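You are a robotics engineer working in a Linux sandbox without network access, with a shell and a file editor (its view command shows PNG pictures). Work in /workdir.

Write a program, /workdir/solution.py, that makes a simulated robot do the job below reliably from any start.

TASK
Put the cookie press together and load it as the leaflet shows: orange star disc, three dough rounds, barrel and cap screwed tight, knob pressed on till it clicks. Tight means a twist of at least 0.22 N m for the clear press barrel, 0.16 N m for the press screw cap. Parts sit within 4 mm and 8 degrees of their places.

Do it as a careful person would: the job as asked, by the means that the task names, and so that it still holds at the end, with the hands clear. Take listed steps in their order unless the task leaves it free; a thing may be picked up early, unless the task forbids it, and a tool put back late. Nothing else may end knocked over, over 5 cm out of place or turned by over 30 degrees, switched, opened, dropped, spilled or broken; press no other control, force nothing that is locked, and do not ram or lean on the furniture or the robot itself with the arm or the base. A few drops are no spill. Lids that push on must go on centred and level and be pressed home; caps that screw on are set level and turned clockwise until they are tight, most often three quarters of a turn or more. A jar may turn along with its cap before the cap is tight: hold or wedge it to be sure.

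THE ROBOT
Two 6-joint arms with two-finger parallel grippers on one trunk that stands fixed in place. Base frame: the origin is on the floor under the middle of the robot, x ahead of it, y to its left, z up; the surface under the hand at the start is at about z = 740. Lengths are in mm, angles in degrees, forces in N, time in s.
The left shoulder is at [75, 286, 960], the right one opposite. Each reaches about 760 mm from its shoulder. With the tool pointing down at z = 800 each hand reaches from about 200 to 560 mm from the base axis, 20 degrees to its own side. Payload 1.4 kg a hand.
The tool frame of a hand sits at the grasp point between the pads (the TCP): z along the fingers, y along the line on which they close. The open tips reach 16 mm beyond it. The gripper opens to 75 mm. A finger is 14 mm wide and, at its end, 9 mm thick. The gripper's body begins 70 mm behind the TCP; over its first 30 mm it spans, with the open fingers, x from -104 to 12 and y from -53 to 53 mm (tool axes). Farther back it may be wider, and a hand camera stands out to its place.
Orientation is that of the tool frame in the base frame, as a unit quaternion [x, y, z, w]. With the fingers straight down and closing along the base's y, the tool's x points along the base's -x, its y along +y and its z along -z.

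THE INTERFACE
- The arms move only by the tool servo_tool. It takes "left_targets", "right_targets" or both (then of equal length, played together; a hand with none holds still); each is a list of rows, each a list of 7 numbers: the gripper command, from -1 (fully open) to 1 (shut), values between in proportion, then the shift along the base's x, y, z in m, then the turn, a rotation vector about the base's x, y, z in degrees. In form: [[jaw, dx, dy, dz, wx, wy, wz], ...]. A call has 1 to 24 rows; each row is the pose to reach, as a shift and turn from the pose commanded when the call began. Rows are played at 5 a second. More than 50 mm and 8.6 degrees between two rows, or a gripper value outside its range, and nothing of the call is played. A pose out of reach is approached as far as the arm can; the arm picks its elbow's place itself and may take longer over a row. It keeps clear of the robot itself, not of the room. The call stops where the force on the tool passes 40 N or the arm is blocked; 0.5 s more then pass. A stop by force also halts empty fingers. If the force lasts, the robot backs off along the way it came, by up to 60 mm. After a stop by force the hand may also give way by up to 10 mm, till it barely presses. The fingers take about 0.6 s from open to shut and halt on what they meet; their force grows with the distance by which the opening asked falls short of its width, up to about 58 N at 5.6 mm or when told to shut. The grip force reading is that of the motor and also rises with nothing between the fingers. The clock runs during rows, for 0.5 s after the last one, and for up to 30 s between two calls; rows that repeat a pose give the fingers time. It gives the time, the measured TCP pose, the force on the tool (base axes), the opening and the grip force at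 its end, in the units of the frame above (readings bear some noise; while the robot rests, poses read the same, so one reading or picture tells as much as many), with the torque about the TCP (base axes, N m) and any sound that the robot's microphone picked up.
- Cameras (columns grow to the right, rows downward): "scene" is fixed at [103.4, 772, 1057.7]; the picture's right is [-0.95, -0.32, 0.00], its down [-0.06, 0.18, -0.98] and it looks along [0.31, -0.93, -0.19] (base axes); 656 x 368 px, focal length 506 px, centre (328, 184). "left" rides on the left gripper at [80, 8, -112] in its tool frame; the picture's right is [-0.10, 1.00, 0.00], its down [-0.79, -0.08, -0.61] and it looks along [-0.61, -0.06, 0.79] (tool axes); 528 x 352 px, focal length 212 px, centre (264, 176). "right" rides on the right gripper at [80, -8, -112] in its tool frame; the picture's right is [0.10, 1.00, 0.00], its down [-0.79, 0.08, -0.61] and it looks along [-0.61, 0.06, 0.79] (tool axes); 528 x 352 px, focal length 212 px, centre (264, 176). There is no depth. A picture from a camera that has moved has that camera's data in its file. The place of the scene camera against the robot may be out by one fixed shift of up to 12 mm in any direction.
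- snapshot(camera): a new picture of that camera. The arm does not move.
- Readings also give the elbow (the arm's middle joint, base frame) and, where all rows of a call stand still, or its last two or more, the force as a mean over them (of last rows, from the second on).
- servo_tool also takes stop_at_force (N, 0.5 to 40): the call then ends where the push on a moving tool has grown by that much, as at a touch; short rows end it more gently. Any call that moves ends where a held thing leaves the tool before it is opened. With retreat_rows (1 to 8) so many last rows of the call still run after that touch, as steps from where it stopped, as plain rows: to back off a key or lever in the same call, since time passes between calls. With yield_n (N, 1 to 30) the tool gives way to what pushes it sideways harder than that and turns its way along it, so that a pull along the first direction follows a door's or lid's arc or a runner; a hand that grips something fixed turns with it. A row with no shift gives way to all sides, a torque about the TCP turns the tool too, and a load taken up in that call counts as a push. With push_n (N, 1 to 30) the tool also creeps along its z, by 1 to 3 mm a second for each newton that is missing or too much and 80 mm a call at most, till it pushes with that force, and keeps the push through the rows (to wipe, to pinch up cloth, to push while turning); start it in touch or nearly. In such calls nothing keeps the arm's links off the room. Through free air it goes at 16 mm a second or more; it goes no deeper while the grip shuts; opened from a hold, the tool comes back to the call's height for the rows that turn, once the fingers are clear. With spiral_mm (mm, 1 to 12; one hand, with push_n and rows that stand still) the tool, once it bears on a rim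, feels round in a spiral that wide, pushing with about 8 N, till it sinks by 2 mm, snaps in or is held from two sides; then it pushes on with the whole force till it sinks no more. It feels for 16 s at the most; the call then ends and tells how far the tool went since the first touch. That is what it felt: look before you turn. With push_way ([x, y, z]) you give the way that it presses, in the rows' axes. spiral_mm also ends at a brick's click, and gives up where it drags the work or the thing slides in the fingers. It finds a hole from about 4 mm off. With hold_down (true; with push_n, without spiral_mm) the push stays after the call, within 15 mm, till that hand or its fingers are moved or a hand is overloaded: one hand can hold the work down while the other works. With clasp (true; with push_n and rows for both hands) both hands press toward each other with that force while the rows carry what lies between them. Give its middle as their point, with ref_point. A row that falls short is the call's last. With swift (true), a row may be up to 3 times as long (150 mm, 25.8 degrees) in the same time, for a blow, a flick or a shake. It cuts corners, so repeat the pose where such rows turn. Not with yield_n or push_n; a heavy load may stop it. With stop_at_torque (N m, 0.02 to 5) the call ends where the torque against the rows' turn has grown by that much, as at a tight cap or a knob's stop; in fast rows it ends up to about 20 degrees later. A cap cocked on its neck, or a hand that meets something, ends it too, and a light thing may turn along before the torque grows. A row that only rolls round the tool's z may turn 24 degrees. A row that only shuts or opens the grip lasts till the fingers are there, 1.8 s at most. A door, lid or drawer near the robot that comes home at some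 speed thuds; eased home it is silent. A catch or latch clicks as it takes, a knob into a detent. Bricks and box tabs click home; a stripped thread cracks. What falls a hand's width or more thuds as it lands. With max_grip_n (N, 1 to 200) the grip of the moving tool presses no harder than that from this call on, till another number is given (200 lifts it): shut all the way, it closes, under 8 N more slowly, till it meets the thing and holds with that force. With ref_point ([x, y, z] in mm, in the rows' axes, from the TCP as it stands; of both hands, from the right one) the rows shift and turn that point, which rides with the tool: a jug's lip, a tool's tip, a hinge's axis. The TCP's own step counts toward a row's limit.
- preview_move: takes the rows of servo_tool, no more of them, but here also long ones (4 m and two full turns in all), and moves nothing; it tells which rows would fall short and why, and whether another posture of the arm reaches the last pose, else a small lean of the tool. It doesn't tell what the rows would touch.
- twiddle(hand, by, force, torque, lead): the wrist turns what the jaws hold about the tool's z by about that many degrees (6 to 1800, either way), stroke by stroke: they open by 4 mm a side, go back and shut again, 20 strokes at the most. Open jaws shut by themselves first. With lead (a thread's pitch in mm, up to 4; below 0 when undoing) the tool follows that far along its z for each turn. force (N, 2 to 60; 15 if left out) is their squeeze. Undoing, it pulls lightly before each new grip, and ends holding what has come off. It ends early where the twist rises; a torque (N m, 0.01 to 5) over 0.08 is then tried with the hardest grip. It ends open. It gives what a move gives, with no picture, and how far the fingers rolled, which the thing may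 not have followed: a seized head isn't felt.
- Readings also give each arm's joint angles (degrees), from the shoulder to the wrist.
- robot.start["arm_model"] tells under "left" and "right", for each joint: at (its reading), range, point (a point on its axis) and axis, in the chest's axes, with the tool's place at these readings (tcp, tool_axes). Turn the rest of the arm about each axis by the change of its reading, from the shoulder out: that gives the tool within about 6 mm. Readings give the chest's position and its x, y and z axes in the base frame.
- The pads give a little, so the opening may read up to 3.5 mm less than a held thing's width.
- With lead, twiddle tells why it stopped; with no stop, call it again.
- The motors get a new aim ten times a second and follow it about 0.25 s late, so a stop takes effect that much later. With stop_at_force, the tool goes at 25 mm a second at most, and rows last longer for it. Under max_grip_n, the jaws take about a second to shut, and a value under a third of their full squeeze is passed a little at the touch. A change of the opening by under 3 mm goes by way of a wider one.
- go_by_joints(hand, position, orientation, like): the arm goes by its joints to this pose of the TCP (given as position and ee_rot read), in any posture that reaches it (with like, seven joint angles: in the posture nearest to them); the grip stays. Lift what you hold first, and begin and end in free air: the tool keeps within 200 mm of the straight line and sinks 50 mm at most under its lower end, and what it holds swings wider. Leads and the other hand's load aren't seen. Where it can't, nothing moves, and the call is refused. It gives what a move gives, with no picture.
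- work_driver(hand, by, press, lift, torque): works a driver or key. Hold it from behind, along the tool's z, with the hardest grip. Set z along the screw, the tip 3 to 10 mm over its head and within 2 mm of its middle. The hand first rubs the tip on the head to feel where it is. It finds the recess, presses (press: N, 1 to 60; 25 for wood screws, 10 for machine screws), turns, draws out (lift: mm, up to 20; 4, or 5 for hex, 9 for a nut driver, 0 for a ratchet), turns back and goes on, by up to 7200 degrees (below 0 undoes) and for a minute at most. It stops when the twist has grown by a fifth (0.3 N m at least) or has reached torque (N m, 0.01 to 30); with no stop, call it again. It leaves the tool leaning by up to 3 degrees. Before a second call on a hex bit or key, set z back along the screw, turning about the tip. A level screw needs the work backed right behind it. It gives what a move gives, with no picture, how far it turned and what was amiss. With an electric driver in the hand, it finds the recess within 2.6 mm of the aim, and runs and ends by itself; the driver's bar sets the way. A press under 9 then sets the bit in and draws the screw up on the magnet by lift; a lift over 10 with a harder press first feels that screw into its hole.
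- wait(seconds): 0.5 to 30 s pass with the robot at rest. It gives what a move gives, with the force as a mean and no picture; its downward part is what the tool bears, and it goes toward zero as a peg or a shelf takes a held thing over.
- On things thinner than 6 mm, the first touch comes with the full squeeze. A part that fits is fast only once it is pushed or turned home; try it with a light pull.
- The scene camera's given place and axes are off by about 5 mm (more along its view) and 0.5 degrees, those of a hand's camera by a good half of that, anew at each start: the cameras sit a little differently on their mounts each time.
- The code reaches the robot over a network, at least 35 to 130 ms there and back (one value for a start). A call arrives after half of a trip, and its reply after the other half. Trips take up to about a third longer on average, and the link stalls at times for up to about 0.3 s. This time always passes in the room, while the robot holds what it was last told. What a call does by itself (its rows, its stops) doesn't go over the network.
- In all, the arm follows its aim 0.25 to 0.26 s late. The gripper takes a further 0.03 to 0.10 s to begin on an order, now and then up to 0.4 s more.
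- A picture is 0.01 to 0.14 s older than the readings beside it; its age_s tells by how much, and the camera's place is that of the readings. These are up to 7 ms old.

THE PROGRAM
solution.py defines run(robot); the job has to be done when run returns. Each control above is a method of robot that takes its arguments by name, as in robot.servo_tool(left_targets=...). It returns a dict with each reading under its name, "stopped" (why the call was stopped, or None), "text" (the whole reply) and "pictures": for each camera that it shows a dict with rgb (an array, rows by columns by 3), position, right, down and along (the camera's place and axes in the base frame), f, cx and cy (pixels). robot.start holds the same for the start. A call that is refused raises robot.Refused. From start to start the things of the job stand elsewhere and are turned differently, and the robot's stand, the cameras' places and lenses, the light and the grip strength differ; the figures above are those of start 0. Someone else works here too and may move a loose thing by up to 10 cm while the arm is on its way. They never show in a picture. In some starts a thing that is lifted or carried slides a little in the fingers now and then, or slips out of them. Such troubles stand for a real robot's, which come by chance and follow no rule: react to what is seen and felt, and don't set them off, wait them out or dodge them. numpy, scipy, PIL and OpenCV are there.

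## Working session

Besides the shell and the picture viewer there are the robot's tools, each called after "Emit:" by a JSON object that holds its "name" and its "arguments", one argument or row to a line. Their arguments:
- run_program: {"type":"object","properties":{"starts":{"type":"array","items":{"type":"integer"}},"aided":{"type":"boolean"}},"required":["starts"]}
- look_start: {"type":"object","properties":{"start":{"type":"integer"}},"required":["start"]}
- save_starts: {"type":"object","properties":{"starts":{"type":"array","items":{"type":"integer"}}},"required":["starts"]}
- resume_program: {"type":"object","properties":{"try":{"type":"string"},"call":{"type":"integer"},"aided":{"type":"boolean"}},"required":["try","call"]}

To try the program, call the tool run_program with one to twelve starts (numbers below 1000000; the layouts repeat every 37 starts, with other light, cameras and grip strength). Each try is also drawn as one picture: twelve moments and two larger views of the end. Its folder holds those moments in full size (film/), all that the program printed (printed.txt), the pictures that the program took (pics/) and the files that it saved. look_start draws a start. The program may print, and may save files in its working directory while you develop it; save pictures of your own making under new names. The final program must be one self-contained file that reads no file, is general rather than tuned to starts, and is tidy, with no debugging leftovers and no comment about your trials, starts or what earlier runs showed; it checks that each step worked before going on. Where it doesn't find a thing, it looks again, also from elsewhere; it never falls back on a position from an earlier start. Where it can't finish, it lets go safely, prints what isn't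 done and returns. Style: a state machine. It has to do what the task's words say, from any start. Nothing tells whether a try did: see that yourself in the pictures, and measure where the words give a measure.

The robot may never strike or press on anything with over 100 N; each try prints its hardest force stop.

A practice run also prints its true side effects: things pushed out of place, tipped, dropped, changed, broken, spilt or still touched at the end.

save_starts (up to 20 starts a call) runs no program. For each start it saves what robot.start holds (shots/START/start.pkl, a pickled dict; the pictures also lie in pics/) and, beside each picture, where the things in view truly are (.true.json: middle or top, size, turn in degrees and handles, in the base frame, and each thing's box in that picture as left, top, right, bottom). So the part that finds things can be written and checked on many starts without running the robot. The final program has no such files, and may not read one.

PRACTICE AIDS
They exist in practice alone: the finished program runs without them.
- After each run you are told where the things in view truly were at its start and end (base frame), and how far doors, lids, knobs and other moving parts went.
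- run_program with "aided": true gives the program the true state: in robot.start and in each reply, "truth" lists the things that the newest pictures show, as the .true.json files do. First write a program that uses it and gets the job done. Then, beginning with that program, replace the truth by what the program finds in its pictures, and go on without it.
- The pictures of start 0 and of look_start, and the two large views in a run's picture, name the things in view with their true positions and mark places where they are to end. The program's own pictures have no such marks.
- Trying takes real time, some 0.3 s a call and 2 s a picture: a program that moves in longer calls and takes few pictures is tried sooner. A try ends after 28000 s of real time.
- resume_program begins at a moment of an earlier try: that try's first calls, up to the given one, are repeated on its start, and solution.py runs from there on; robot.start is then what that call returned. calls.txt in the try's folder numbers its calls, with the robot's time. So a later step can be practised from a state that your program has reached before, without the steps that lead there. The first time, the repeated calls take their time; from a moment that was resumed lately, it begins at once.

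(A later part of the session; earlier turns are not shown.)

```bash
cd /workdir; cat src/d_world.py src/e_hands.py
```

```text
# ---------------------------------------------------------------- what stands where

class Thing:
    """A part, the level on which it should stand, and how far that is in doubt.

    It counts as fallen from a fall till it has been seen to stand upright.
    """

    def __init__(self, kind, body):
        self.kind, self.body = kind, body
        self.level, self.doubt, self.fallen = kind.level, kind.doubt, False


def level_shifts(span):
    return shifts((AHEAD, span), (LEFT, span))


def cheapest(entries):
    return min(entries, key=lambda entry: entry[0])


def best_of(entries):
    return max(entries, key=lambda entry: entry[0])


class World:
    """The things on the table, fitted together with the arms' errors to all pictures."""

    SURE = 0.25

    def __init__(self, arms):
        self.arms, self.things, self.views = arms, [], []

    def others(self, thing):
        return [other.body for other in self.things if other is not thing]

    @staticmethod
    def match(view, kind, body, span, others=()):
        """The body fitted to a picture, and how surely it is a part of that kind."""
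        twists = level_shifts(span)
        if body.lying:
            twists = np.vstack([twists, leans((UP, 12))])
        body, strength = view.fit(body, twists, others)
        return body, strength and strength * view.likeness(kind, body)

    def sight(self, view):
        """Note where in a picture the things show that are still at their places."""
        view.sightings = []
        for thing in self.things:
            body, quality = self.match(view, thing.kind, thing.body, 4, self.others(thing))
            if quality > self.SURE and not thing.fallen:
                view.sightings.append((thing, view.project(body.middle), body.shape.height / 2))

    def learn(self, view):
        """Mend the arms' errors and the things' places by one more picture."""
        self.sight(view)
        self.views.append(view)
        self.adjust()

    def unpin(self, thing):
        """Part a thing that moves from the pictures of its old place."""
        former = copy.copy(thing)
        for view in self.views:
            view.sightings = [(former if seen is thing else seen, *rest) for seen, *rest in view.sightings]

    def measure(self, view, thing):
        """Put a thing's place right by a picture from close by; False if it isn't about there."""
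        body, quality = self.match(view, thing.kind, thing.body, 7, self.others(thing))
        if quality < self.SURE - 0.1 * body.toppled:
            return False
        if apart(body.foot, thing.body.foot) > 4:
            self.unpin(thing)
        thing.body = body
        return True

    def trace(self, thing, views, reach=1000):
        """Find again a thing that was moved; False if these pictures don't show it."""
        kind, grid = thing.kind, Grid(thing.body.foot, reach)
        quality, bodies = best_of(self.search(kind, level, views, grid, 3, thing) for level in kind.levels)
        feet = [body.foot for body in bodies.values()]
        return bool(feet) and self.resettle(thing, quality, Body(kind.shape, np.median(feet, axis=0)))

    def resettle(self, thing, quality, body):
        """Take a thing to be this body, if that is sure enough."""
        if quality < self.SURE - 0.05 * body.toppled:
            return False
        self.unpin(thing)
        thing.body, thing.level = body, body.base[2]
        return True

    def examine(self, thing, views, reach):
        """Find a fallen thing, in whatever posture, within this reach; False if the pictures don't show it.

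        A toppled part's edges are fainter, and it most likely still points the way it did.
        """
        def merit(entry):
            quality, body = entry
            return quality * (1 + 0.1 * (body.toppled + body.axes[:2, 2] @ thing.body.axes[:2, 2]))

        kind, grid = thing.kind, Grid(thing.body.middle, reach)
        sharp = {view: view.stray_edges(self.others(thing)) for view in views}
        soft = {view: cv2.GaussianBlur(field, (0, 0), 1.5) for view, field in sharp.items()}
        rough = [self.weigh(kind, body, soft, CELL)
                 for place in itertools.product(grid.x[9::20], grid.y[9::20], kind.levels)
                 for body in kind.shape.postures(place)]
        quality, body = max((self.weigh(kind, body.moved(np.append(rise * UP, angle * UP)), sharp, 0.7)
                             for _, body in sorted(rough, key=merit)[-16:]
                             for rise in (0, 6) for angle in ((-3, 0, 3) if body.lying else (0,))), key=merit)
        return self.resettle(thing, quality, body)

    @staticmethod
    def weigh(kind, body, fields, step):
        """Shift a body by up to ten steps till it matches the nearest views best; gives how well, and the body."""
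        views = [view for view in fields if view.shows(body.middle[None])[0]]
        views = sorted(views, key=lambda view: np.linalg.norm(view.eye - body.middle))[:4]
        offsets = step * np.mgrid[-9:11, -9:11, 0:1].reshape(3, -1).T
        slack = np.ones((2 * round(2 / step) + 1,) * 2)
        total, weights = np.zeros(len(offsets)), 0.3
        for view in views:
            strength, share = view.sweep(fields[view], body, offsets)
            weight = share * min(1, 300 / np.linalg.norm(view.eye - body.middle))
            total += np.sqrt(cv2.dilate(strength.reshape(20, 20), slack).ravel()) * weight
            weights += weight
        total /= weights
        body = Body(body.shape, body.foot + offsets[total > 0.99 * total.max() - 1e-6].mean(0), body.axes)
        return total.max() ** 2 * max((view.likeness(kind, body) for view in views), default=0), body

    def search(self, kind, level, views, grid, slack, itself=None):
        """The likeliest place of a part: how sure it is, and its body in each view that shows it."""
        maps = [view.evidence(kind, level, grid) for view in views]
        total = sum(cv2.dilate(score, disk(slack)) * weight for score, weight in maps)
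        total /= sum(weight for _, weight in maps) + 0.3
        for other in self.others(itself):
            total[grid.distance_from(other.foot) < other.shape.radius + kind.shape.radius - 6] = 0
        best = 0.0, {}
        for _ in range(4):
            cell, place = grid.peak(total)
            if total[cell] <= 0.05 + best[0] / 2:
                break
            away = grid.distance_from(place)
            bodies, merit, count = {}, 0.0, 0.3
            for view, (score, weight) in zip(views, maps):
                if weight[cell] > 0:
                    foot = grid.peak((score + 1) * (away <= slack + CELL))[1] + (level - TABLE) * UP
                    body, quality = self.match(view, kind, Body(kind.shape, foot), 4, self.others(itself))
                    merit, count = merit + quality * weight[cell], count + (quality > 0) * weight[cell]
                    if quality > self.SURE:
                        bodies[view] = body
            best = best_of([best, (merit / count, bodies)])
            total[away < 25 + slack] = 0
        return best

    def find(self, kind, slack):
        """Search all pictures for a part and enter it among the things, if it shows."""
        quality, bodies = self.search(kind, kind.level, self.views, Grid(), slack)
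        if quality > 0.8 * self.SURE and bodies:
            thing = Thing(kind, Body(kind.shape, np.median([body.foot for body in bodies.values()], axis=0)))
            self.things.append(thing)
            for view, body in bodies.items():
                view.sightings.append((thing, view.project(body.middle), body.shape.height / 2))

    def adjust(self, tolerances=(2.0, 2.0)):
        """Least squares for the arms' errors and the things' places; misfits past the tolerance count less."""
        views = [view for view in self.views if view.sightings]
        things = list(dict.fromkeys(s[0] for view in views for s in view.sightings))
        size = len(Kinematics.USUAL)
        first = {owner: size * k for k, owner in enumerate(self.arms)}
        first.update({thing: size * len(self.arms) + 3 * k for k, thing in enumerate(things)})
        for tolerance in tolerances:
            weights = np.concatenate([arm.SPREAD for arm in self.arms]
                                     + [[100, 100, thing.doubt] for thing in things]) ** -2.0
            wanted = np.concatenate([arm.USUAL - arm.errors for arm in self.arms]
                                    + [(thing.level - thing.body.foot[2]) * UP for thing in things])
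            normal, pull = np.diag(weights), weights * wanted
            for view in views:
                slopes, misses, spread = self.linearise(view, first, len(pull), tolerance)
                weighted = np.linalg.solve(spread, slopes)
                normal += slopes.T @ weighted
                pull += misses @ weighted
            step = np.linalg.solve(normal, pull)
            for arm in self.arms:
                arm.errors = arm.errors + step[first[arm]:][:size]
            for thing in things:
                thing.body = thing.body.moved(np.append(step[first[thing]:][:3], np.zeros(3)))
            for view in self.views:
                view.locate()

    @staticmethod
    def linearise(view, first, size, tolerance):
        """A picture's misfits, their slopes against the unknowns, and their covariance."""
        slopes = np.zeros((2 * len(view.sightings), size))
        by_pose, misses, noise = [], [], []
        for k, (thing, pixel, height) in enumerate(view.sightings):
            point = thing.body.foot + height * UP
            x, y, z = (point - view.eye) @ view.axes
            by_point = view.focal / z * np.array([[1, 0, -x / z], [0, 1, -y / z]]) @ view.axes.T
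            slopes[2 * k:2 * k + 2, first[thing]:first[thing] + 3] = by_point
            by_pose.append(np.hstack([-by_point, np.radians(np.cross(by_point, point - view.eye))]))
            miss = pixel - view.project(point)
            blur = math.hypot(0.3, (0.2 + 0.2 * thing.doubt) * view.focal / z)
            misses += list(miss)
            noise += [blur**2 * (1 + miss @ miss / tolerance**2) ** 2] * 2
        by_pose, start = np.vstack(by_pose), first[view.hand.arm]
        slopes[:, start:start + view.slopes.shape[1]] = by_pose @ view.slopes
        wobble = by_pose * np.repeat([0.4, 0.1], 3)
        return slopes, np.array(misses), np.diag(noise) + wobble @ wobble.T

    def missing(self):
        return list((Counter(VIVID + PLAIN) - Counter(thing.kind for thing in self.things)).elements())

    def take_stock(self):
        """Fit the arms' errors to the vivid parts, then find the others by the mended poses."""
        self.things = []
        for view in self.views:
            view.sightings = []
        for kind in VIVID:
            self.find(kind, 30)
        self.adjust((100, 30, 10, 5, 3))
        for kind in self.missing():
            self.find(kind, 5)
            self.adjust((5,))
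        for view in self.views:
            self.sight(view)
        self.adjust()


# ---------------------------------------------------------------- moving the arms

# With the elbow's angle under this, the arm is nearly straight and the hand swings at each quick move.
STRAIGHT = 42.0

# The front edge (x, z) of the bench that carries the arms, and points in the hand that keep 26 mm off it.
BENCH = np.array([165.0, 853.0])
HULL = np.array([(80, 0, -120)] + [(x, y, z) for y in (-40, 40) for x, z in (
    (-20, -4), (-36, -4), (-88, -56), (-8, -70), (-72, -100), (-44, -160))], float)


def steps_between(a, b, step, angle=7.0):
    """Into how many rows the way between two poses has to be cut."""
    return 1 + int(max(np.linalg.norm(b[0] - a[0]) / step, np.linalg.norm(turn_of(b[1] @ a[1].T)) / angle))


class Link:
    """The robot, its latest readings and the sounds that it has heard."""

    def __init__(self, robot):
        self.robot, self.now, self.heard = robot, robot.start, ""

    def servo(self, **arguments):
        try:
            self.now = self.robot.servo_tool(**arguments)
        except self.robot.Refused as refusal:
            raise Trouble(f"a move was refused ({refusal})") from refusal
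        self.heard += str(self.now.get("heard", ""))
        return self.now


class Hand:
    """An arm with its gripper and camera.

    load is the body that it holds, in the tool's frame; lost is where the last one slipped out.
    """

    def __init__(self, link, name, side):
        self.link, self.name, self.side, self.arm = link, name, side, Kinematics(side)
        self.jaw, self.load, self.lost, self.white = -1.0, None, None, None
        tcp, axes = self.told_pose
        eye, eye_axes = camera_pose(link.now["pictures"][name])
        self.told_mount = (eye - tcp) @ axes, axes.T @ eye_axes
        self.eye = self.told_mount[0]

    def reading(self, name):
        return np.array(self.link.now[f"{self.name}_{name}"], float)

    @property
    def width(self):
        return float(self.reading("gripper_width"))

    @property
    def told_pose(self):
        return self.reading("position"), Rotation.from_quat(self.reading("ee_rot")).as_matrix()

    @property
    def q(self):
        q = self.arm.joints(*self.told_pose)
        return np.delete(self.reading("joint angles"), 2) if q is None else q

    @property
    def pose(self):
        return self.arm.true_pose(self.q)

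    @property
    def carried(self):
        return self.load.placed(*self.pose)

    def facing(self, point, swing=0.0, pitch=0.0):
        """Tool axes at a point, swung from the direction in which the arm reaches out to it."""
        return attitude(bearing(point - self.arm.base) + swing, pitch)

    def off_bench(self, q):
        """How much closer the hand could get to the bench, or its camera to the foot of an arm."""
        tcp, axes, _ = self.arm.chain(q)
        points = tcp + HULL @ axes.T
        return min(np.hypot(*(points[:, ::2] - BENCH).clip(0).T).min() - 26,
                   apart(np.abs(points[0]), np.abs(self.arm.base)) - 86)

    def reaches(self, tcp, axes, slack=2.0):
        """The joint angles for a pose, or None if it is too near the arm's limits or the bench."""
        q = self.arm.solve(tcp, axes, 2)
        return q if self.arm.slack(q) >= slack and self.off_bench(q) > slack else None

    def aim(self, tcp, axes):
        """What the readings will say at a true pose."""
        q = self.arm.solve(tcp, axes)
        if self.arm.slack(q) < -2:
            raise Trouble(f"the {self.name} arm can't reach far enough")
        return self.arm.chain(q)[:2]

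    def servo(self, moves, **options):
        """Play rows of a shift and a turn; False if the call was stopped."""
        rows = [[float(v) for v in (self.jaw, *np.divide(shift, 1000), *spin)] for shift, spin in moves]
        stopped = self.link.servo(**{f"{self.name}_targets": rows}, **options)["stopped"]
        if self.load is not None and (self.width < 3 or "left the tool" in (stopped or "")):
            self.lost, self.load = self.carried, None
            raise Trouble(f"the {self.name} hand lost its load")
        return not stopped

    def eased(self, poses):
        """These poses, with short steps and a rest added where the arm is nearly straight."""
        way, last, rest = [], self.q, 0
        for pose in poses:
            q = self.arm.joints(*pose)
            q = last if q is None else q
            count = int(abs(min(q[2], STRAIGHT) - min(last[2], STRAIGHT)) / 0.4)
            way += [self.arm.chain(between)[:2] for between in np.linspace(last, q, count + 2)[1:-1]] + [pose]
            last, rest = q, 8 if count else max(0, rest - 1)
        return way + way[-1:] * rest

    def play(self, poses, **options):
        """Go through poses as the readings tell them, which also takes out the arm's lag so far."""
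        poses = self.eased(poses)
        for first in range(0, len(poses), 22):
            tcp, axes = self.told_pose
            moves = [(p - tcp, turn_of(a @ axes.T)) for p, a in poses[first:first + 22]]
            if not self.servo(moves, **options):
                return False
        return True

    def nudge(self, shift=(0, 0, 0), rest=0, **options):
        """Shift from the commanded pose, then stand still for some rows."""
        return self.servo([(shift, np.zeros(3))] * (1 + rest), **options)

    def screw(self, angle, rows=1, rest=0, **options):
        """Turn clockwise about the true vertical, from the commanded pose."""
        tcp, axes = self.pose
        (start, start_axes), *poses = (self.aim(tcp, turn(-a * UP) @ axes) for a in np.linspace(0, angle, rows + 1))
        return self.servo([(p - start, turn_of(a @ start_axes.T)) for p, a in poses + poses[-1:] * rest], **options)

    def glide(self, tcp, axes, step=15.0, **options):
        """Go straight to a pose."""
        start, goal = self.told_pose, self.aim(tcp, axes)
        spin = turn_of(goal[1] @ start[1].T)
        shares = np.linspace(0, 1, steps_between(start, goal, step) + 1)[1:]
        poses = [(start[0] + s * (goal[0] - start[0]), turn(s * spin) @ start[1]) for s in shares]
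        return self.play(poses + [goal], **options)

    def settle(self, tcp, axes, within=0.5):
        """Come to rest right at a pose, always from the same side so that friction acts alike."""
        goal = self.aim(tcp, axes)
        detour = goal[0] + self.facing(tcp) @ [0, 3, -3], goal[1]
        for _ in range(4):
            if apart(self.told_pose[0], goal[0]) < within and abs(self.told_pose[0][2] - goal[0][2]) < 1.5:
                return
            self.play([detour, detour, goal, goal])

    def follow(self, way):
        """Go along joint angles."""
        poses = [self.arm.chain(q)[:2] for q in way]
        if not self.play(poses + poses[-1:]):
            raise Trouble(f"the {self.name} arm was stopped on its way")

    def sink(self, depth, force=5.0):
        """Feel downward, by about this depth at most, till the tool bears on something."""
        tcp, axes = self.pose
        way = self.aim(tcp - depth * UP, axes)[0] - self.aim(tcp, axes)[0]
        push = {"push_n": force, "push_way": list(way / np.linalg.norm(way))}
        height, rows = tcp[2], min(23, int(depth / 4))
        while height > tcp[2] - depth - 8:
            self.nudge(rest=rows, **push)
            before, height, rows = height, self.pose[0][2], 2
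            if before - height < 1.5:
                return

    def ease_off(self):
        """Rise just so far that the tool bears on nothing."""
        height = self.pose[0][2]
        for _ in range(8):
            if self.pose[0][2] < height + 1.2:
                self.nudge(2.5 * UP)

    def withdraw(self, distance):
        """Go back and up, as far as the arm reaches."""
        tcp, axes = self.pose
        for share, way in itertools.product((1, 0.75, 0.5, 0.25), (UP - axes[:, 2], -axes[:, 2])):
            goal = tcp + share * distance * way / np.linalg.norm(way)
            if self.reaches(goal, axes, 0) is not None:
                self.glide(goal, axes, 10)
                return

    def grip(self, force):
        self.jaw = 1.0
        self.nudge(rest=1, max_grip_n=force)

    def open(self, width=75.0):
        jaw = 1 - min(width, 75) / 37.5
        if jaw != self.jaw:
            self.jaw, self.load = jaw, None
            self.nudge()

    def look(self):
        view = View(self, self.link.robot.snapshot(camera=self.name)["pictures"][self.name])
        if self.white is not None:
            view.balance()
        return view

    def inspect_load(self):
        """Take a picture and see in it how the load sits in the fingers."""
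        view = self.look()
        x, y, z = view.tool.T
        before = self.load.placed(view.tcp, view.tool)
        body, _ = view.fit(before, np.vstack([shifts((x, 5), (y, 1.5), (z, 5)), leans((y, 6))]), held=True)
        points = before.contour(view.eye)[0]
        moved = body.foot + (points - before.foot) @ before.axes @ body.axes.T
        if np.linalg.norm(view.project(moved) - view.project(points), axis=1).mean() > 1.5:
            self.load = view.load = body.within(view.tcp, view.tool)
        return view

    def deepen(self, drop):
        """Take the load to be this much lower than thought, along the ray on which the camera sees it."""
        ray = self.load.middle - self.eye
        self.load = self.load.moved(np.append(-drop * ray / (ray @ self.load.axes[:, 2]), np.zeros(3)))

    def calibrate(self, views):
        """Find the camera's place by the fingers, and its white balance by the table."""
        self.eye = self.eye - np.median([view.finger_offset() for view in views], axis=0)
        self.white = np.median([c for c in map(View.table_colour, views) if c is not None], axis=0)
        for view in views:
            view.locate()
            view.balance()
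```

```bash
cd /workdir; cat src/f_plan.py
```

```text
# ---------------------------------------------------------------- planning

# Spheres that enclose a finger (x, z, radius) and the rest of the hand (x, y, z, radius), in tool axes.
FINGER_SPHERES = ([(x, 11, 5) for x in (3, -4)] + [(x, 1, 6) for x in (2, -6, -13)]
                  + [(x, -12, 7) for x in (2, -9, -20)] + [(x, -27, 9) for x in (1, -14, -29)]
                  + [(x, -45, 11) for x in (0, -15, -30, -45)])
BODY_SPHERES = ([(x, y, -79, 20) for x in (-86, -59, -32, -5) for y in (-37, -12, 12, 37)]
                + [(-82, y, -58, 16) for y in (-37, -12, 12, 37)]
                + [(82, 0, -119, 23), (45, 0, -130, 18), (-44, 0, -130, 48)])

# How far the fingertips reach beyond the TCP.
TIP = 16.0

# How far back a hand stands to look at a thing before it takes it.
HOVER = 50.0

# How far the wrist is wound either way for a stroke of screwing.
WIND = 110.0


class Handling(NamedTuple):
    """How a part is held: at what height, how far beyond the TCP, at what width and how hard.

    On their way to it the fingers are wider by play. lying is another height for when it lies.
    """
    height: float
    beyond: float
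    width: float
    force: float
    play: float = 24.0
    lying: float = 0.0

    @property
    def opening(self):
        return min(75.0, self.width + self.play)

    def load(self, shape, pitch):
        """A body so held at this pitch, in the tool's frame."""
        axes = attitude(0, pitch).T
        return Body(shape, self.beyond * UP - self.height * axes[:, 2], axes)

    def raised(self, height):
        return self._replace(height=self.height + height, force=200)

    def stretched(self):
        """The same with the very tips, for a thing at the end of the arm's reach."""
        return self._replace(beyond=self.beyond + 6)

    def toppled(self, body):
        """The same for a body that lies on its side or upside down."""
        height = body.shape.height - 12 if body.upturned else self.lying or self.height
        return self._replace(height=height, beyond=8)


HANDLING = {RING: Handling(14, 9, 58, 40), DISC: Handling(2, 14, 47, 25),
            BARREL: Handling(80, 8, 48, 200), COCOA: Handling(20, 8, 40, 15, lying=14),
            VANILLA: Handling(20, 8, 40, 15, lying=14), PLUNGER: Handling(68, 4, 11, 40, lying=30),
            CAP: Handling(11, 11.5, 58, 40), KNOB: Handling(20, 10, 36, 200)}


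class Grip(NamedTuple):
    """A way to take hold of a thing."""
    hand: Hand
    axes: np.ndarray
    handling: Handling

    def pose(self, body, back=0.0):
        """The tool's pose at the body, or so far back on its way there."""
        way = UP - self.axes[:, 2]
        point = body.foot + body.axes[:, 2] * self.handling.height
        return point - self.axes[:, 2] * self.handling.beyond + back * way / np.linalg.norm(way), self.axes

    def lookout(self, body, back=HOVER):
        """The pose from which to look at the body first; by the bench, the camera has to see past its edge."""
        tcp, axes = self.pose(body, back)
        return tcp + max(0, BENCH[0] + 75 - body.middle[0]) * AHEAD, axes


def pitch_of(load):
    """The tool's pitch at which a load stands upright."""
    return math.degrees(math.atan2(-load.axes[0, 2], -load.axes[2, 2]))


def upright(hand, load, foot, swing):
    """The tool's pose with a load standing upright on a point."""
    axes = hand.facing(foot, swing, pitch_of(load))
    return foot - axes @ load.foot, axes


def release_leans(body):
    """How far from upright a body may be when it is next let go, best first.

    A lying one is stood up, or else only turned as it lies; an upturned one goes on its side.
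    """
    tipping = bearing((body.shape.height / 2, body.shape.solids[0][1]))
    return (90,) if body.upturned else (*range(0, int(0.66 * tipping), 5), body.tilt) if body.toppled else (0,)


def stand_in(load, lean):
    """A body that stands upright on the level of a load's lowest point when the load leans by this much."""
    axes = attitude(0, pitch_of(load) - math.copysign(lean, pitch_of(load)))
    return Body(load.shape, load.placed(np.zeros(3), axes).base @ axes, axes.T)


def spheres(hand, q, width, load=None):
    """Centres and radii of spheres round the fingers, the load, the hand and the forearm, in this order."""
    tcp, axes, (_, elbow, wrist, knuckle) = hand.arm.chain(q)
    local = [(x, side * (width / 2 + r - 1), z, r) for side in (-1, 1) for x, z, r in FINGER_SPHERES]
    for _, radius, low, high in load.shape.solids + load.shape.walls if load else ():
        local += [(*(load.foot + z * load.axes[:, 2]), radius) for z in np.arange(low + 4, high, 18)]
    local = np.array(local + BODY_SPHERES, float)
    true_tcp, true_axes = hand.arm.true_pose(q)
    links = np.vstack([knuckle, np.linspace(wrist, elbow, 5)]) + true_tcp - tcp
    return np.vstack([true_tcp + local[:, :3] @ true_axes.T, links]), np.append(local[:, 3], [45] * 6)


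class Planner:
    """Finds free places, grips and ways among the things of a world.

    failed lists the poses at which a grip went wrong.
    """

    SWINGS = sorted(range(-105, 106, 15), key=abs)

    def __init__(self, world):
        self.world, self.grid = world, Grid()
        self.bare, self.leaflet, self.rest, self.failed = None, math.inf, [], []

    def map_table(self):
        """Work out where the table is bare, and where the leaflet and the discs' rest stand."""
        world, votes, weights = self.world, 0.0, 0.1
        for view in world.views:
            image, shown = view.overhead(self.grid, TABLE)
            weight = shown * view.nearness(self.grid)
            votes += weight * (((view.tint(image) / np.float32([0.07, 0.07, 0.2])) ** 2).sum(-1) < 1)
            weights += weight
        self.bare = cv2.medianBlur((votes > 0.4 * weights).astype(np.uint8), 3)
        discs = [t.body.foot for t in world.things if t.kind in (DISC, BLUE, YELLOW)]
        middle = np.abs(self.grid.y) < 150
        ends = (cv2.erode(self.bare, disk(10))[:, middle] * self.grid.x[:, None]).max(0)
        self.leaflet = max(np.percentile(ends, 15) + 10, *(t.body.foot[0] + 40 for t in world.things))
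        along = max((a - b for a in discs for b in discs), key=np.linalg.norm)
        along = along / np.linalg.norm(along) if along.any() else AHEAD
        self.rest = [(*(discs[0] + k * along)[:2], 32, TABLE + 10) for k in range(-90, 91, 15)]
        for thing in world.things:
            if thing.kind in PLAIN + (KNOB,):
                away = self.grid.distance_from(thing.body.foot) - thing.body.shape.radius
                if self.bare[(away > 14) & (away < 20)].mean() > 0.88:
                    self.bare[away <= 14] = 1
            if thing.doubt > 1:
                self.ground(thing)

    def ground(self, thing):
        """Take a thing's level for sure where it stands on the bare table, and doubt it elsewhere."""
        under = self.bare[self.grid.distance_from(thing.body.middle) < thing.body.shape.radius + 3]
        thing.doubt = 0.2 if under.size and under.mean() > 0.95 else 4.0
        if thing.doubt < 1:
            thing.level = TABLE
            thing.body.foot[2] += TABLE - thing.body.base[2]

    def obstacles(self, ignore=None):
        """Upright cylinders (x, y, radius, top) round all things but one."""
        columns = [column for body in self.world.others(ignore) for column in body.columns()]
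        return np.reshape(self.rest + columns, (-1, 4))

    def room(self, centres, radii, obstacles):
        """The least gap between some spheres and the things or the leaning leaflet."""
        aside = np.hypot(centres[:, :1] - obstacles[:, 0], centres[:, 1:2] - obstacles[:, 1]) - obstacles[:, 2]
        gaps = np.hypot(aside.clip(0), (centres[:, 2:] - obstacles[:, 3]).clip(0)).min(1, initial=999)
        leaflet = self.leaflet + 0.3 * (centres[:, 2] - TABLE) - centres[:, 0]
        return float((np.minimum(gaps, leaflet) - radii).min())

    def strain(self, hand, poses, width, obstacles, wanted):
        """The cost of these poses for want of room or for a straight arm; infinite if one can't be taken."""
        room, elbow = wanted, STRAIGHT + 4
        for pose in poses:
            q = hand.reaches(*pose)
            if q is None:
                return math.inf
            centres, radii = spheres(hand, q, width)
            body = (centres[:, 2] - radii - TABLE)[2 * len(FINGER_SPHERES):].min()
            room, elbow = min(room, body + 8, self.room(centres, radii, obstacles)), min(elbow, q[2])
        return (wanted - room) ** 2 / 3 + (STRAIGHT + 4 - elbow) ** 2 / 6 if room > wanted / 3 else math.inf

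    def grip(self, hand, thing, handling, surcharges, wanted=0):
        """The cost and the best of a hand's grips on a thing, given what each pitch costs and the wanted swing."""
        obstacles, best = self.obstacles(thing), (math.inf, None)
        square = -bearing(thing.body.foot - hand.arm.base)
        for (pitch, surcharge), swing in itertools.product(surcharges.items(), self.SWINGS + [square]):
            cost = max(pitch, -2 * pitch) + surcharge + abs(swing - wanted) / 12
            if cost < best[0]:
                grip = Grip(hand, hand.facing(thing.body.foot, swing, pitch), handling)
                best = cheapest([best, (cost + self.access(grip, thing.body, obstacles), grip)])
        return best

    def access(self, grip, body, obstacles):
        """The cost of getting at a body with a grip."""
        poses = [grip.pose(body), grip.lookout(body), grip.pose(body, HOVER / 2)]
        failures = sum(steps_between(poses[0], pose, 12, 25) == 1 for pose in self.failed)
        return 25 * failures + self.strain(grip.hand, poses, grip.handling.opening, obstacles, 16)

    def righting(self, hands, thing, body, handling):
        """The cost and the best grip for turning a thing that lies like this body as far up as can be."""
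        obstacles, best = self.obstacles(thing), (math.inf, None)
        turns = range(0, 360, 15) if body.upturned else (0, 180)
        for hand, angle, pitch in itertools.product(hands, turns, range(-35, 51, 5)):
            grip = Grip(hand, attitude(bearing(body.axes[:, 2]) + angle, pitch), handling.toppled(body))
            load, choice = body.within(*grip.pose(body)), release_leans(body)
            cost = abs(pitch) / 10 + min(
                ((lean - choice[0]) ** 2 / 40 for lean in choice if -41 < pitch_of(stand_in(load, lean)) < 56),
                default=math.inf)
            if cost < best[0]:
                cost += self.access(grip, body, obstacles)
            if cost < best[0]:
                best = cheapest([best, (cost + 250 * self.overhangs(*grip.pose(body)), grip)])
        return best

    def overhangs(self, tcp, axes):
        """Whether the hand's body comes low over anything but the bare table."""
        body = np.array(BODY_SPHERES, float)
        centres = tcp + body[:, :3] @ axes.T
        return not self.grid.read(self.bare, centres[centres[:, 2] - body[:, 3] < TABLE + 32]).all()

    def rake(self, thing, hands):
        """A way to set the shut fingertips on a thing's top with the wrist rolled, which reaches farthest."""
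        obstacles, best = self.obstacles(thing), (math.inf, None)
        for hand, pitch, roll in itertools.product(hands, (45, 50, 55, 60), (90, -90)):
            axes = hand.facing(thing.body.foot, 0, pitch) @ about(2, roll)
            grip = Grip(hand, axes, Handling(thing.body.shape.height + 10, TIP, 0, 0, 4))
            poses = [grip.pose(thing.body, back) for back in (0, HOVER)]
            best = cheapest([best, (pitch + self.strain(hand, poses, 4, obstacles, 16), grip)])
        return best[1]

    def delivery(self, hand, load, foot, heights, onto=None, sequel=None):
        """The cost and the best swing for holding a load upright at these heights over a point.

        sequel gives what the first of these poses costs later on.
        """
        obstacles, best = self.obstacles(onto), (math.inf, None)
        for swing in self.SWINGS:
            if abs(swing) / 12 < best[0]:
                poses = [upright(hand, load, foot + height * UP, swing) for height in heights]
                cost = abs(swing) / 12 + self.strain(hand, poses, 70, obstacles, 20)
                best = cheapest([best, (cost + (sequel(poses[0]) if sequel and cost < best[0] else 0), swing)])
        return best

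    def spot_costs(self, thing, hands):
        """A map of how ill each place suits for standing a thing on, to be worked at by these hands.

        The hands need room on the near side of far things, and on the far side of those by the bench.
        """
        margin = cv2.distanceTransform(np.pad(self.bare, 1), cv2.DIST_L2, 5)[1:-1, 1:-1] * CELL
        costs = np.where(margin > thing.body.shape.radius + 8, 3 * (60 - margin).clip(0), math.inf)
        costs += 6 * (BENCH[0] + 90 - self.grid.x[:, None]).clip(0)
        for other in self.world.others(thing):
            gap = self.grid.distance_from(other.foot) - other.shape.radius - thing.body.shape.radius
            wanted = 75 if other.shape.height > 50 else 50
            costs += np.where(gap > 18, 2 * (wanted - gap).clip(0), math.inf)
            base = min((hand.arm.base for hand in hands), key=lambda point: apart(point, other.foot))
            if other.foot[0] < BENCH[0] + 80 and other.shape is not DISC_SHAPE:
                costs += 3 * (130 - self.grid.distance_from(other.foot + 50 * AHEAD)).clip(0)
            if apart(base, other.foot) > 520:
                behind = other.foot + (base - other.foot) * 160 / apart(base, other.foot)
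                costs += (120 - self.grid.distance_from(behind)).clip(0) * (apart(base, other.foot) - 520) / 100
        return costs

    def spots(self, thing, hand, heir):
        """Free places near a thing where one hand can stand it and another, or the same, take it; best first."""
        away = self.grid.distance_from(hand.arm.base)
        costs = self.spot_costs(thing, [heir]) + np.where((230 < away) & (away < 610), 0, math.inf)
        costs += 0.3 * self.grid.distance_from(thing.body.foot)
        costs += (np.abs(self.grid.distance_from(heir.arm.base) - 380) - 90).clip(0)
        while costs.min() < math.inf:
            place = self.grid.peak(-costs)[1]
            yield place
            costs[self.grid.distance_from(place) < 40] = math.inf

    def site(self, press, hands):
        """Where to build the press, and the hand that can screw on it there."""
        found = []
        for main, helper in (hands, hands[::-1]):
            near, far = (self.grid.distance_from(hand.arm.base) for hand in (main, helper))
            costs = self.spot_costs(press, hands) + np.where((270 < near) & (near < 435), 0, math.inf)
            costs += 0.6 * (far - 440).clip(0) + 200 * (far > 620)
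            costs += 2 * (near - 400).clip(0) + 2 * (330 - near).clip(0)
            costs += 110 * (self.grid.distance_from(press.body.foot) > CELL)
            cell, place = self.grid.peak(-costs)
            found.append((costs[cell], place, main))
        cost, place, main = cheapest(found)
        if cost == math.inf:
            raise Trouble("there is no free place for the press")
        return place, main

    def meeting(self, hand, holder):
        """Where one hand can turn the lifted press while the other holds its ring, and the holder's pitch."""
        obstacles, best = self.obstacles(), (math.inf, None)
        for x, y, z in itertools.product(range(280, 441, 40), range(40, 241, 40), (830, 860, 885)):
            place = np.array([x, y * hand.side, z], float)
            poses = [upright(hand, hand.load, place, swing) for swing in (0, WIND, -WIND)]
            cost = apart(place, hand.pose[0]) / 50 + (z - 830) / 10 + self.strain(hand, poses, 60, obstacles, 20)
            for pitch in (85, 80) if cost < best[0] else ():
                axes = holder.facing(place, 0, pitch)
                poses = [(place + 12 * UP - back * axes[:, 2], axes) for back in (90, 45, 4)]
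                strain = self.strain(holder, poses, 75, obstacles, 30)
                best = cheapest([best, (cost + 85 - pitch + strain, (place, pitch))])
        if best[1] is None:
            raise Trouble("the hands find no place to meet")
        return best[1]

    def way(self, hand, goal):
        """Joint angles, row by row, of the lowest way to a goal that keeps well clear of everything."""
        obstacles, best = self.obstacles(), (-math.inf, None)
        for height in (0, 880, 920, 960, 1000, 1050):
            stops = [hand.q, self.raised(hand, hand.q, height), self.raised(hand, goal, height), goal]
            way = stops[:1]
            for a, b in zip(stops, stops[1:]):
                if a is not b and np.abs(a - b).max() > 0.2:
                    probes = [hand.arm.chain(q)[:2] for q in np.linspace(a, b, 5)]
                    count = max(steps_between(p, q, 8, 1.8) for p, q in zip(probes, probes[1:]))
                    way += list(np.linspace(a, b, count + 1)[1:])
            rooms = []
            for q in way:
                centres, radii = spheres(hand, q, hand.width, hand.load)
                rooms.append(min(self.room(centres, radii, obstacles), (centres[:, 2] - radii).min() - TABLE - 25,
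                                 hand.off_bench(q) + 30))
            ramp = 6.0 * np.arange(len(way))
            wanted = np.minimum(np.minimum(rooms[0] + ramp, rooms[-1] + ramp[::-1]), 30)
            best = best_of([best, (min(rooms - wanted), way[1:] or [goal])])
            if best[0] > -3:
                break
        return best[1]

    @staticmethod
    def raised(hand, q, height):
        """Joint angles with the tool at least this high, drawn in as far as that needs."""
        tcp, axes, _ = hand.arm.chain(q)
        inward = (hand.arm.base - tcp) * [1, 1, 0] / apart(hand.arm.base, tcp)
        for pull in range(0, 300, 15) if tcp[2] < height else ():
            found = hand.arm.joints(tcp + pull * inward + (height - tcp[2]) * UP, axes)
            if hand.arm.slack(found) > 2 and found[2] > STRAIGHT:
                return found
        return q
```

```bash
cd /workdir; sed -n 1,340p src/g_job.py
```

```text
# ---------------------------------------------------------------- the job

class Step(NamedTuple):
    """A part's place in the press.

    Heights are those of its foot over the table: where it ends up, where it meets the press when
    it is off centre, and how low it gets in the hand. It is lined up from gap above the mouth, and
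    goes in with its far edge dipped by lean. twist is what it is screwed to, in N m.
    """
    kind: Kind
    seat: float
    mouth: float
    release: float
    gap: float = 32.0
    lean: float = 0.0
    twist: float = 0.0


STEPS = (Step(DISC, 8, 32, 25, gap=48, lean=20), Step(BARREL, 13, 24, 17.5, twist=0.22),
         Step(COCOA, 13, 108, 98), Step(VANILLA, 37, 108, 98), Step(COCOA, 61, 108, 98),
         Step(PLUNGER, 85, 108, 88), Step(CAP, 96, 175, 101, gap=24, twist=0.16), Step(KNOB, 165, 175, 165, gap=24))

# The pitches of the hand, and those at which its camera judges distances well.
PITCHES = (*range(0, 56, 5), -5, -10, -20, -30)
STEEP = range(0, 26, 5)

# Poses of the left hand (x, y, z, yaw, pitch); the right one's are mirrored.
PARK = (230, 390, 1000, 25, 0)
LOOKOUTS = ((330, 300, 990, 0, 0), (400, 260, 980, -5, 30), (470, 130, 930, -100, 15),
            (350, 70, 980, -35, 25), (270, 90, 960, -60, -5), (400, 10, 920, 30, 5), (300, 150, 910, 10, 12))


def mirrored(hand, x, y, z, yaw, pitch):
    return np.array([x, y * hand.side, z], float), attitude(yaw * hand.side, pitch)


class Job:
    """The state machine. Each state is a method that returns the next one."""

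    TRIES = 8

    def __init__(self, robot):
        self.link = Link(robot)
        self.hands = Hand(self.link, "left", 1), Hand(self.link, "right", -1)
        self.world = World([hand.arm for hand in self.hands])
        self.planner = Planner(self.world)
        self.hand = self.main = self.hands[1]
        self.press = self.before = self.part = self.carrying = None
        self.stage, self.swing = self.survey, 0.0
        self.done = self.troubles = self.misses = self.moves = self.flips = self.rounds = 0

    @property
    def step(self):
        return STEPS[self.done]

    def run(self, state=None):
        state = state or self.survey
        while state:
            try:
                state = state()
            except Exception as trouble:
                print(f"{state.__name__}: {trouble}")
                self.troubles += 1
                state = self.recover if self.troubles < self.TRIES else self.give_up

    # ------------------------------------------------------------ getting about and looking

    def other(self, hand):
        return self.hands[hand is self.hands[0]]

    def travel(self, hand, tcp, axes):
        goal = hand.reaches(tcp, axes, -1)
        if goal is None:
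            raise Trouble(f"the {hand.name} arm can't reach far enough")
        hand.follow(self.planner.way(hand, goal))

    def park(self, hand):
        self.travel(hand, *mirrored(hand, *PARK))

    def use(self, hand):
        """Go on with this hand, with the other one out of the way."""
        if hand is not self.hand:
            self.park(self.hand)
            self.hand = hand
        return hand

    def scout(self, hand):
        """Pictures from the lookouts that are clear; each round has other ones."""
        self.use(hand).open()
        shift = 30 * turn(100 * self.rounds * UP)[:, 0] * (self.rounds > 0)
        for lookout in LOOKOUTS:
            tcp, axes = mirrored(hand, *lookout)
            if self.planner.strain(hand, [(tcp + shift, axes)], 75, self.planner.obstacles(), 25) == 0:
                self.travel(hand, tcp + shift, axes)
                yield hand.look()

    def tour(self):
        """Pictures from all over the table."""
        self.rounds += 1
        for hand in (self.hand, self.other(self.hand)):
            yield from self.scout(hand)

    def seek(self, thing):
        """Look for a thing that has left its place; if it stands nowhere, it may have fallen over."""
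        views = []
        for view in self.tour():
            views.append(view)
            if len(views) > 1 and self.world.trace(thing, views[-3:]):
                return
        thing.fallen = True
        raise Trouble(f"the {thing.kind.name} stands nowhere to be seen")

    def visit(self, thing, swing=0):
        """A picture of a thing from close above, or from as close as there is room."""
        height = thing.body.shape.height
        for back in (85, 135, 185) if thing.fallen else (0,):
            above = Handling(height / 2 if thing.fallen else height + 20, back, 75, 0)
            _, grip = cheapest([self.planner.grip(
                hand, thing, above, dict.fromkeys(PITCHES, 4 * (hand is not self.hand)), swing) for hand in self.hands])
            if grip:
                self.use(grip.hand).open()
                self.travel(grip.hand, *grip.lookout(thing.body, HOVER / 2))
                break
        return self.hand.look()

    def confirm(self, view, thing):
        """Whether a thing is still at its place; if not, find out where it went."""
        if view.load is None:
            self.world.learn(view)
        before = thing.body
        if self.world.measure(view, thing):
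            return apart(before.foot, thing.body.foot) < 5
        if thing.fallen:
            self.retrieve(thing)
        elif not self.world.trace(thing, [view], 140):
            if view.load is not None:
                raise Trouble(f"the {thing.kind.name} has left its place")
            self.seek(thing)
        self.planner.ground(thing)
        return False

    def retrieve(self, thing):
        """Find a thing that has fallen, and see from several sides how it lies."""
        thing.fallen, views = True, []
        for _ in range(4):
            before = thing.body
            views += [self.visit(thing, swing) for swing in (-60, 0, 60)]
            if not self.world.examine(thing, views, 100):
                views += self.tour()
                if not self.world.examine(thing, views, 1000):
                    break
            elif apart(before.middle, thing.body.middle) < 40:
                self.planner.ground(thing)
                thing.fallen = thing.body.toppled
                return
        raise Trouble(f"the {thing.kind.name} is nowhere to be seen")

    # ------------------------------------------------------------ handling

    def best_grip(self, thing, handling, place=None, heights=(0, 35), lean=0.0, choosy=False):
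        """The best grip of either hand that can also hold a thing over this place, or over a free one."""
        found = [(50 if choosy else math.inf, None)]
        for hand in self.hands:
            goal = next(self.planner.spots(thing, hand, self.main), None) if place is None else place
            if goal is not None:
                surcharges = {pitch + lean: 4 * (hand is not self.hand) - lean + self.planner.delivery(
                    hand, handling.load(thing.kind.shape, pitch), goal, heights, self.press)[0]
                    for pitch in (STEEP if choosy else PITCHES)}
                found.append(self.planner.grip(hand, thing, handling, surcharges))
        return cheapest(found)[1]

    def press_grip(self):
        """The grip for putting the next part into the press: a good one, till the part has been moved twice."""
        step = self.step
        heights = step.release, step.mouth + step.gap
        return self.best_grip(self.part, HANDLING[step.kind], self.press.body.foot, heights, step.lean, self.moves < 2)

    def screwing_grip(self):
        """A grip from straight above on the press's top part, with the wrist wound back."""
        handling = HANDLING[self.step.kind].raised(self.step.seat + 2)
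        return Grip(self.main, self.main.facing(self.press.body.foot, WIND), handling)

    def righting(self, thing, body):
        handling = HANDLING.get(thing.kind) or self.screwing_grip().handling
        return self.planner.righting(self.hands, thing, body, handling)

    def approach(self, thing, choose):
        """Hover at a thing in the way that choose gives, following it if it is moved meanwhile."""
        for _ in range(6):
            grip = choose()
            if grip is None:
                raise Trouble(f"there is no way to take the {thing.kind.name}")
            hand = self.use(grip.hand)
            hand.open(grip.handling.opening)
            self.travel(hand, *grip.lookout(thing.body))
            pose = grip.pose(thing.body)
            if self.confirm(hand.look(), thing):
                self.world.unpin(thing)
                return grip
            self.planner.failed.append(pose)
        raise Trouble(f"the {thing.kind.name} doesn't stay put")

    def take(self, thing, choose):
        """Grip a thing in the way that choose gives."""
        grip = self.approach(thing, choose)
        hand, pose = grip.hand, grip.pose(thing.body)
        self.planner.failed.append(pose)
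        hand.glide(*grip.pose(thing.body, 28), 12)
        hand.glide(*pose, 5)
        if np.linalg.norm(hand.pose[0] - pose[0]) > 9:
            raise Trouble(f"the fingers met something on their way to the {thing.kind.name}")
        hand.settle(*pose, within=1.5)
        hand.grip(grip.handling.force)
        if not -4.5 < hand.width - grip.handling.width < 1.5 + thing.doubt:
            raise Trouble(f"the fingers missed the {thing.kind.name}")
        self.planner.failed.pop()
        return grip

    def lift(self, thing, grip):
        """See how a thing that was just gripped sits in the fingers, and raise it."""
        hand = grip.hand
        held = thing.body.within(*hand.pose)
        axes = attitude(0, pitch_of(held)).T
        point = (held.foot + grip.handling.height * held.axes[:, 2]) * [1, 0, 1]
        hand.load = Body(held.shape, point - grip.handling.height * axes[:, 2], axes)
        across = grip.axes[:, 1]
        twists = shifts((across, 2), (np.cross(across, UP), 7))
        hand.load = hand.look().fit(hand.carried, twists, held=True)[0].within(*hand.pose)
        self.world.things.remove(thing)
        self.carrying = thing
        hand.glide(hand.pose[0] + 12 * UP, grip.axes, 6)
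        hand.glide(*grip.pose(thing.body, HOVER))

    def let_go(self, hand, push=5, play=26):
        """Ease off this push, open and go back."""
        hand.nudge(push * UP)
        hand.open(hand.width + play)
        self.carrying = None
        hand.withdraw(HOVER)

    def landings(self, thing, wanted):
        """Places, swings and leans for setting the load down; left lying, it must be easy to stand up next."""
        def sequel(pose):
            cost = self.righting(thing, hand.load.placed(*pose))[0]
            return cost if cost < 90 else math.inf

        hand = self.hand
        for lean in release_leans(thing.body):
            for place in itertools.chain(wanted, self.planner.spots(thing, hand, self.main)):
                _, swing = self.planner.delivery(hand, stand_in(hand.load, lean), place, (0, 35),
                                                 sequel=sequel if lean > 50 else None)
                if swing is not None:
                    yield place, swing, lean

    def set_down(self, *wanted):
        """Stand the load on the table, at the wanted place or else at a free one close by."""
        hand, thing = self.hand, self.carrying
        thing.body = Body(thing.body.shape, hand.carried.foot, thing.body.axes)
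        for place, swing, lean in self.landings(thing, wanted):
            self.travel(hand, *upright(hand, stand_in(hand.load, lean), place + 35 * UP, swing))
            hand.inspect_load()
            hand.glide(*upright(hand, stand_in(hand.load, lean), place + 12 * UP, swing), 6)
            hand.sink(12)
            if hand.carried.base[2] < TABLE + 10:
                break
            hand.withdraw(HOVER)
        else:
            raise Trouble(f"the {thing.kind.name} can't be set down")
        self.stand(thing, hand.carried.middle)
        if hand.carried.tilt > 50:
            thing.body = hand.carried
        self.let_go(hand)
        if thing.fallen:
            self.retrieve(thing)
        else:
            self.confirm(hand.look(), thing)

    def stand(self, thing, point):
        """Enter a thing as standing on the table under a point."""
        thing.body = Body(thing.kind.shape, [point[0], point[1], TABLE])
        self.world.things.append(thing)
        self.planner.ground(thing)

    def hold_over(self, thing, load, heights):
        """Hold a load at the last of these heights over a thing, and see whether that is still there."""
        hand = self.hand
        _, self.swing = self.planner.delivery(hand, load, thing.body.foot, heights, thing)
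        if self.swing is None:
            raise Trouble(f"the load can't be brought to the {thing.kind.name}")
        self.travel(hand, *upright(hand, load, thing.body.foot + heights[-1] * UP, self.swing))
        return self.confirm(hand.inspect_load(), thing)

    def leaned(self):
        """A body that stands upright when the load leans as the step asks."""
        return self.hand.load.moved(np.append(np.zeros(3), -self.step.lean * LEFT))

    def over_press(self, height, out=0.0):
        """The tool's pose with the load so high over the press, and so far beyond its middle."""
        tcp, axes = upright(self.hand, self.leaned(), self.press.body.foot + height * UP, self.swing)
        return tcp + out * np.cross(axes[:, 1], UP), axes

    def shift_press(self, point):
        """Take the press to have been dragged to under a point."""
        self.world.unpin(self.press)
        self.press.body = Body(self.press.kind.shape, [point[0], point[1], TABLE])

    def restack(self, height=None):
        """Have the press's shape show the step's part at this height, or not at all."""
        self.world.unpin(self.press)
        self.press.kind = self.before if height is None else self.before.topped(self.step.kind, height)
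        self.press.body = Body(self.press.kind.shape, self.press.body.foot)

    # ------------------------------------------------------------ states

    def survey(self):
        """Look over the table with both hands and find all the parts."""
        for hand in self.hands:
            views = list(self.scout(hand))
            hand.calibrate(views)
            self.world.views += views
        self.rounds += 1
        self.world.take_stock()
        missing = [kind.name for kind in self.world.missing() if kind not in (BLUE, YELLOW)]
        if missing:
            raise Trouble(f"not found: {', '.join(missing)}")
        self.planner.map_table()
        self.press = next(thing for thing in self.world.things if thing.kind is RING)
        self.stage = self.place_ring
        return self.stage

    def place_ring(self):
        """Have the ring stand where both hands can work at it."""
        ring = self.press
        place, self.main = self.planner.site(ring, self.hands)
        if apart(place, ring.body.foot) > 2 * CELL:
            if self.best_grip(ring, HANDLING[RING], place) is None:
                self.part = ring
                return self.relocate
            self.lift(ring, self.take(ring, lambda: self.best_grip(ring, HANDLING[RING], place)))
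            self.set_down(place)
```

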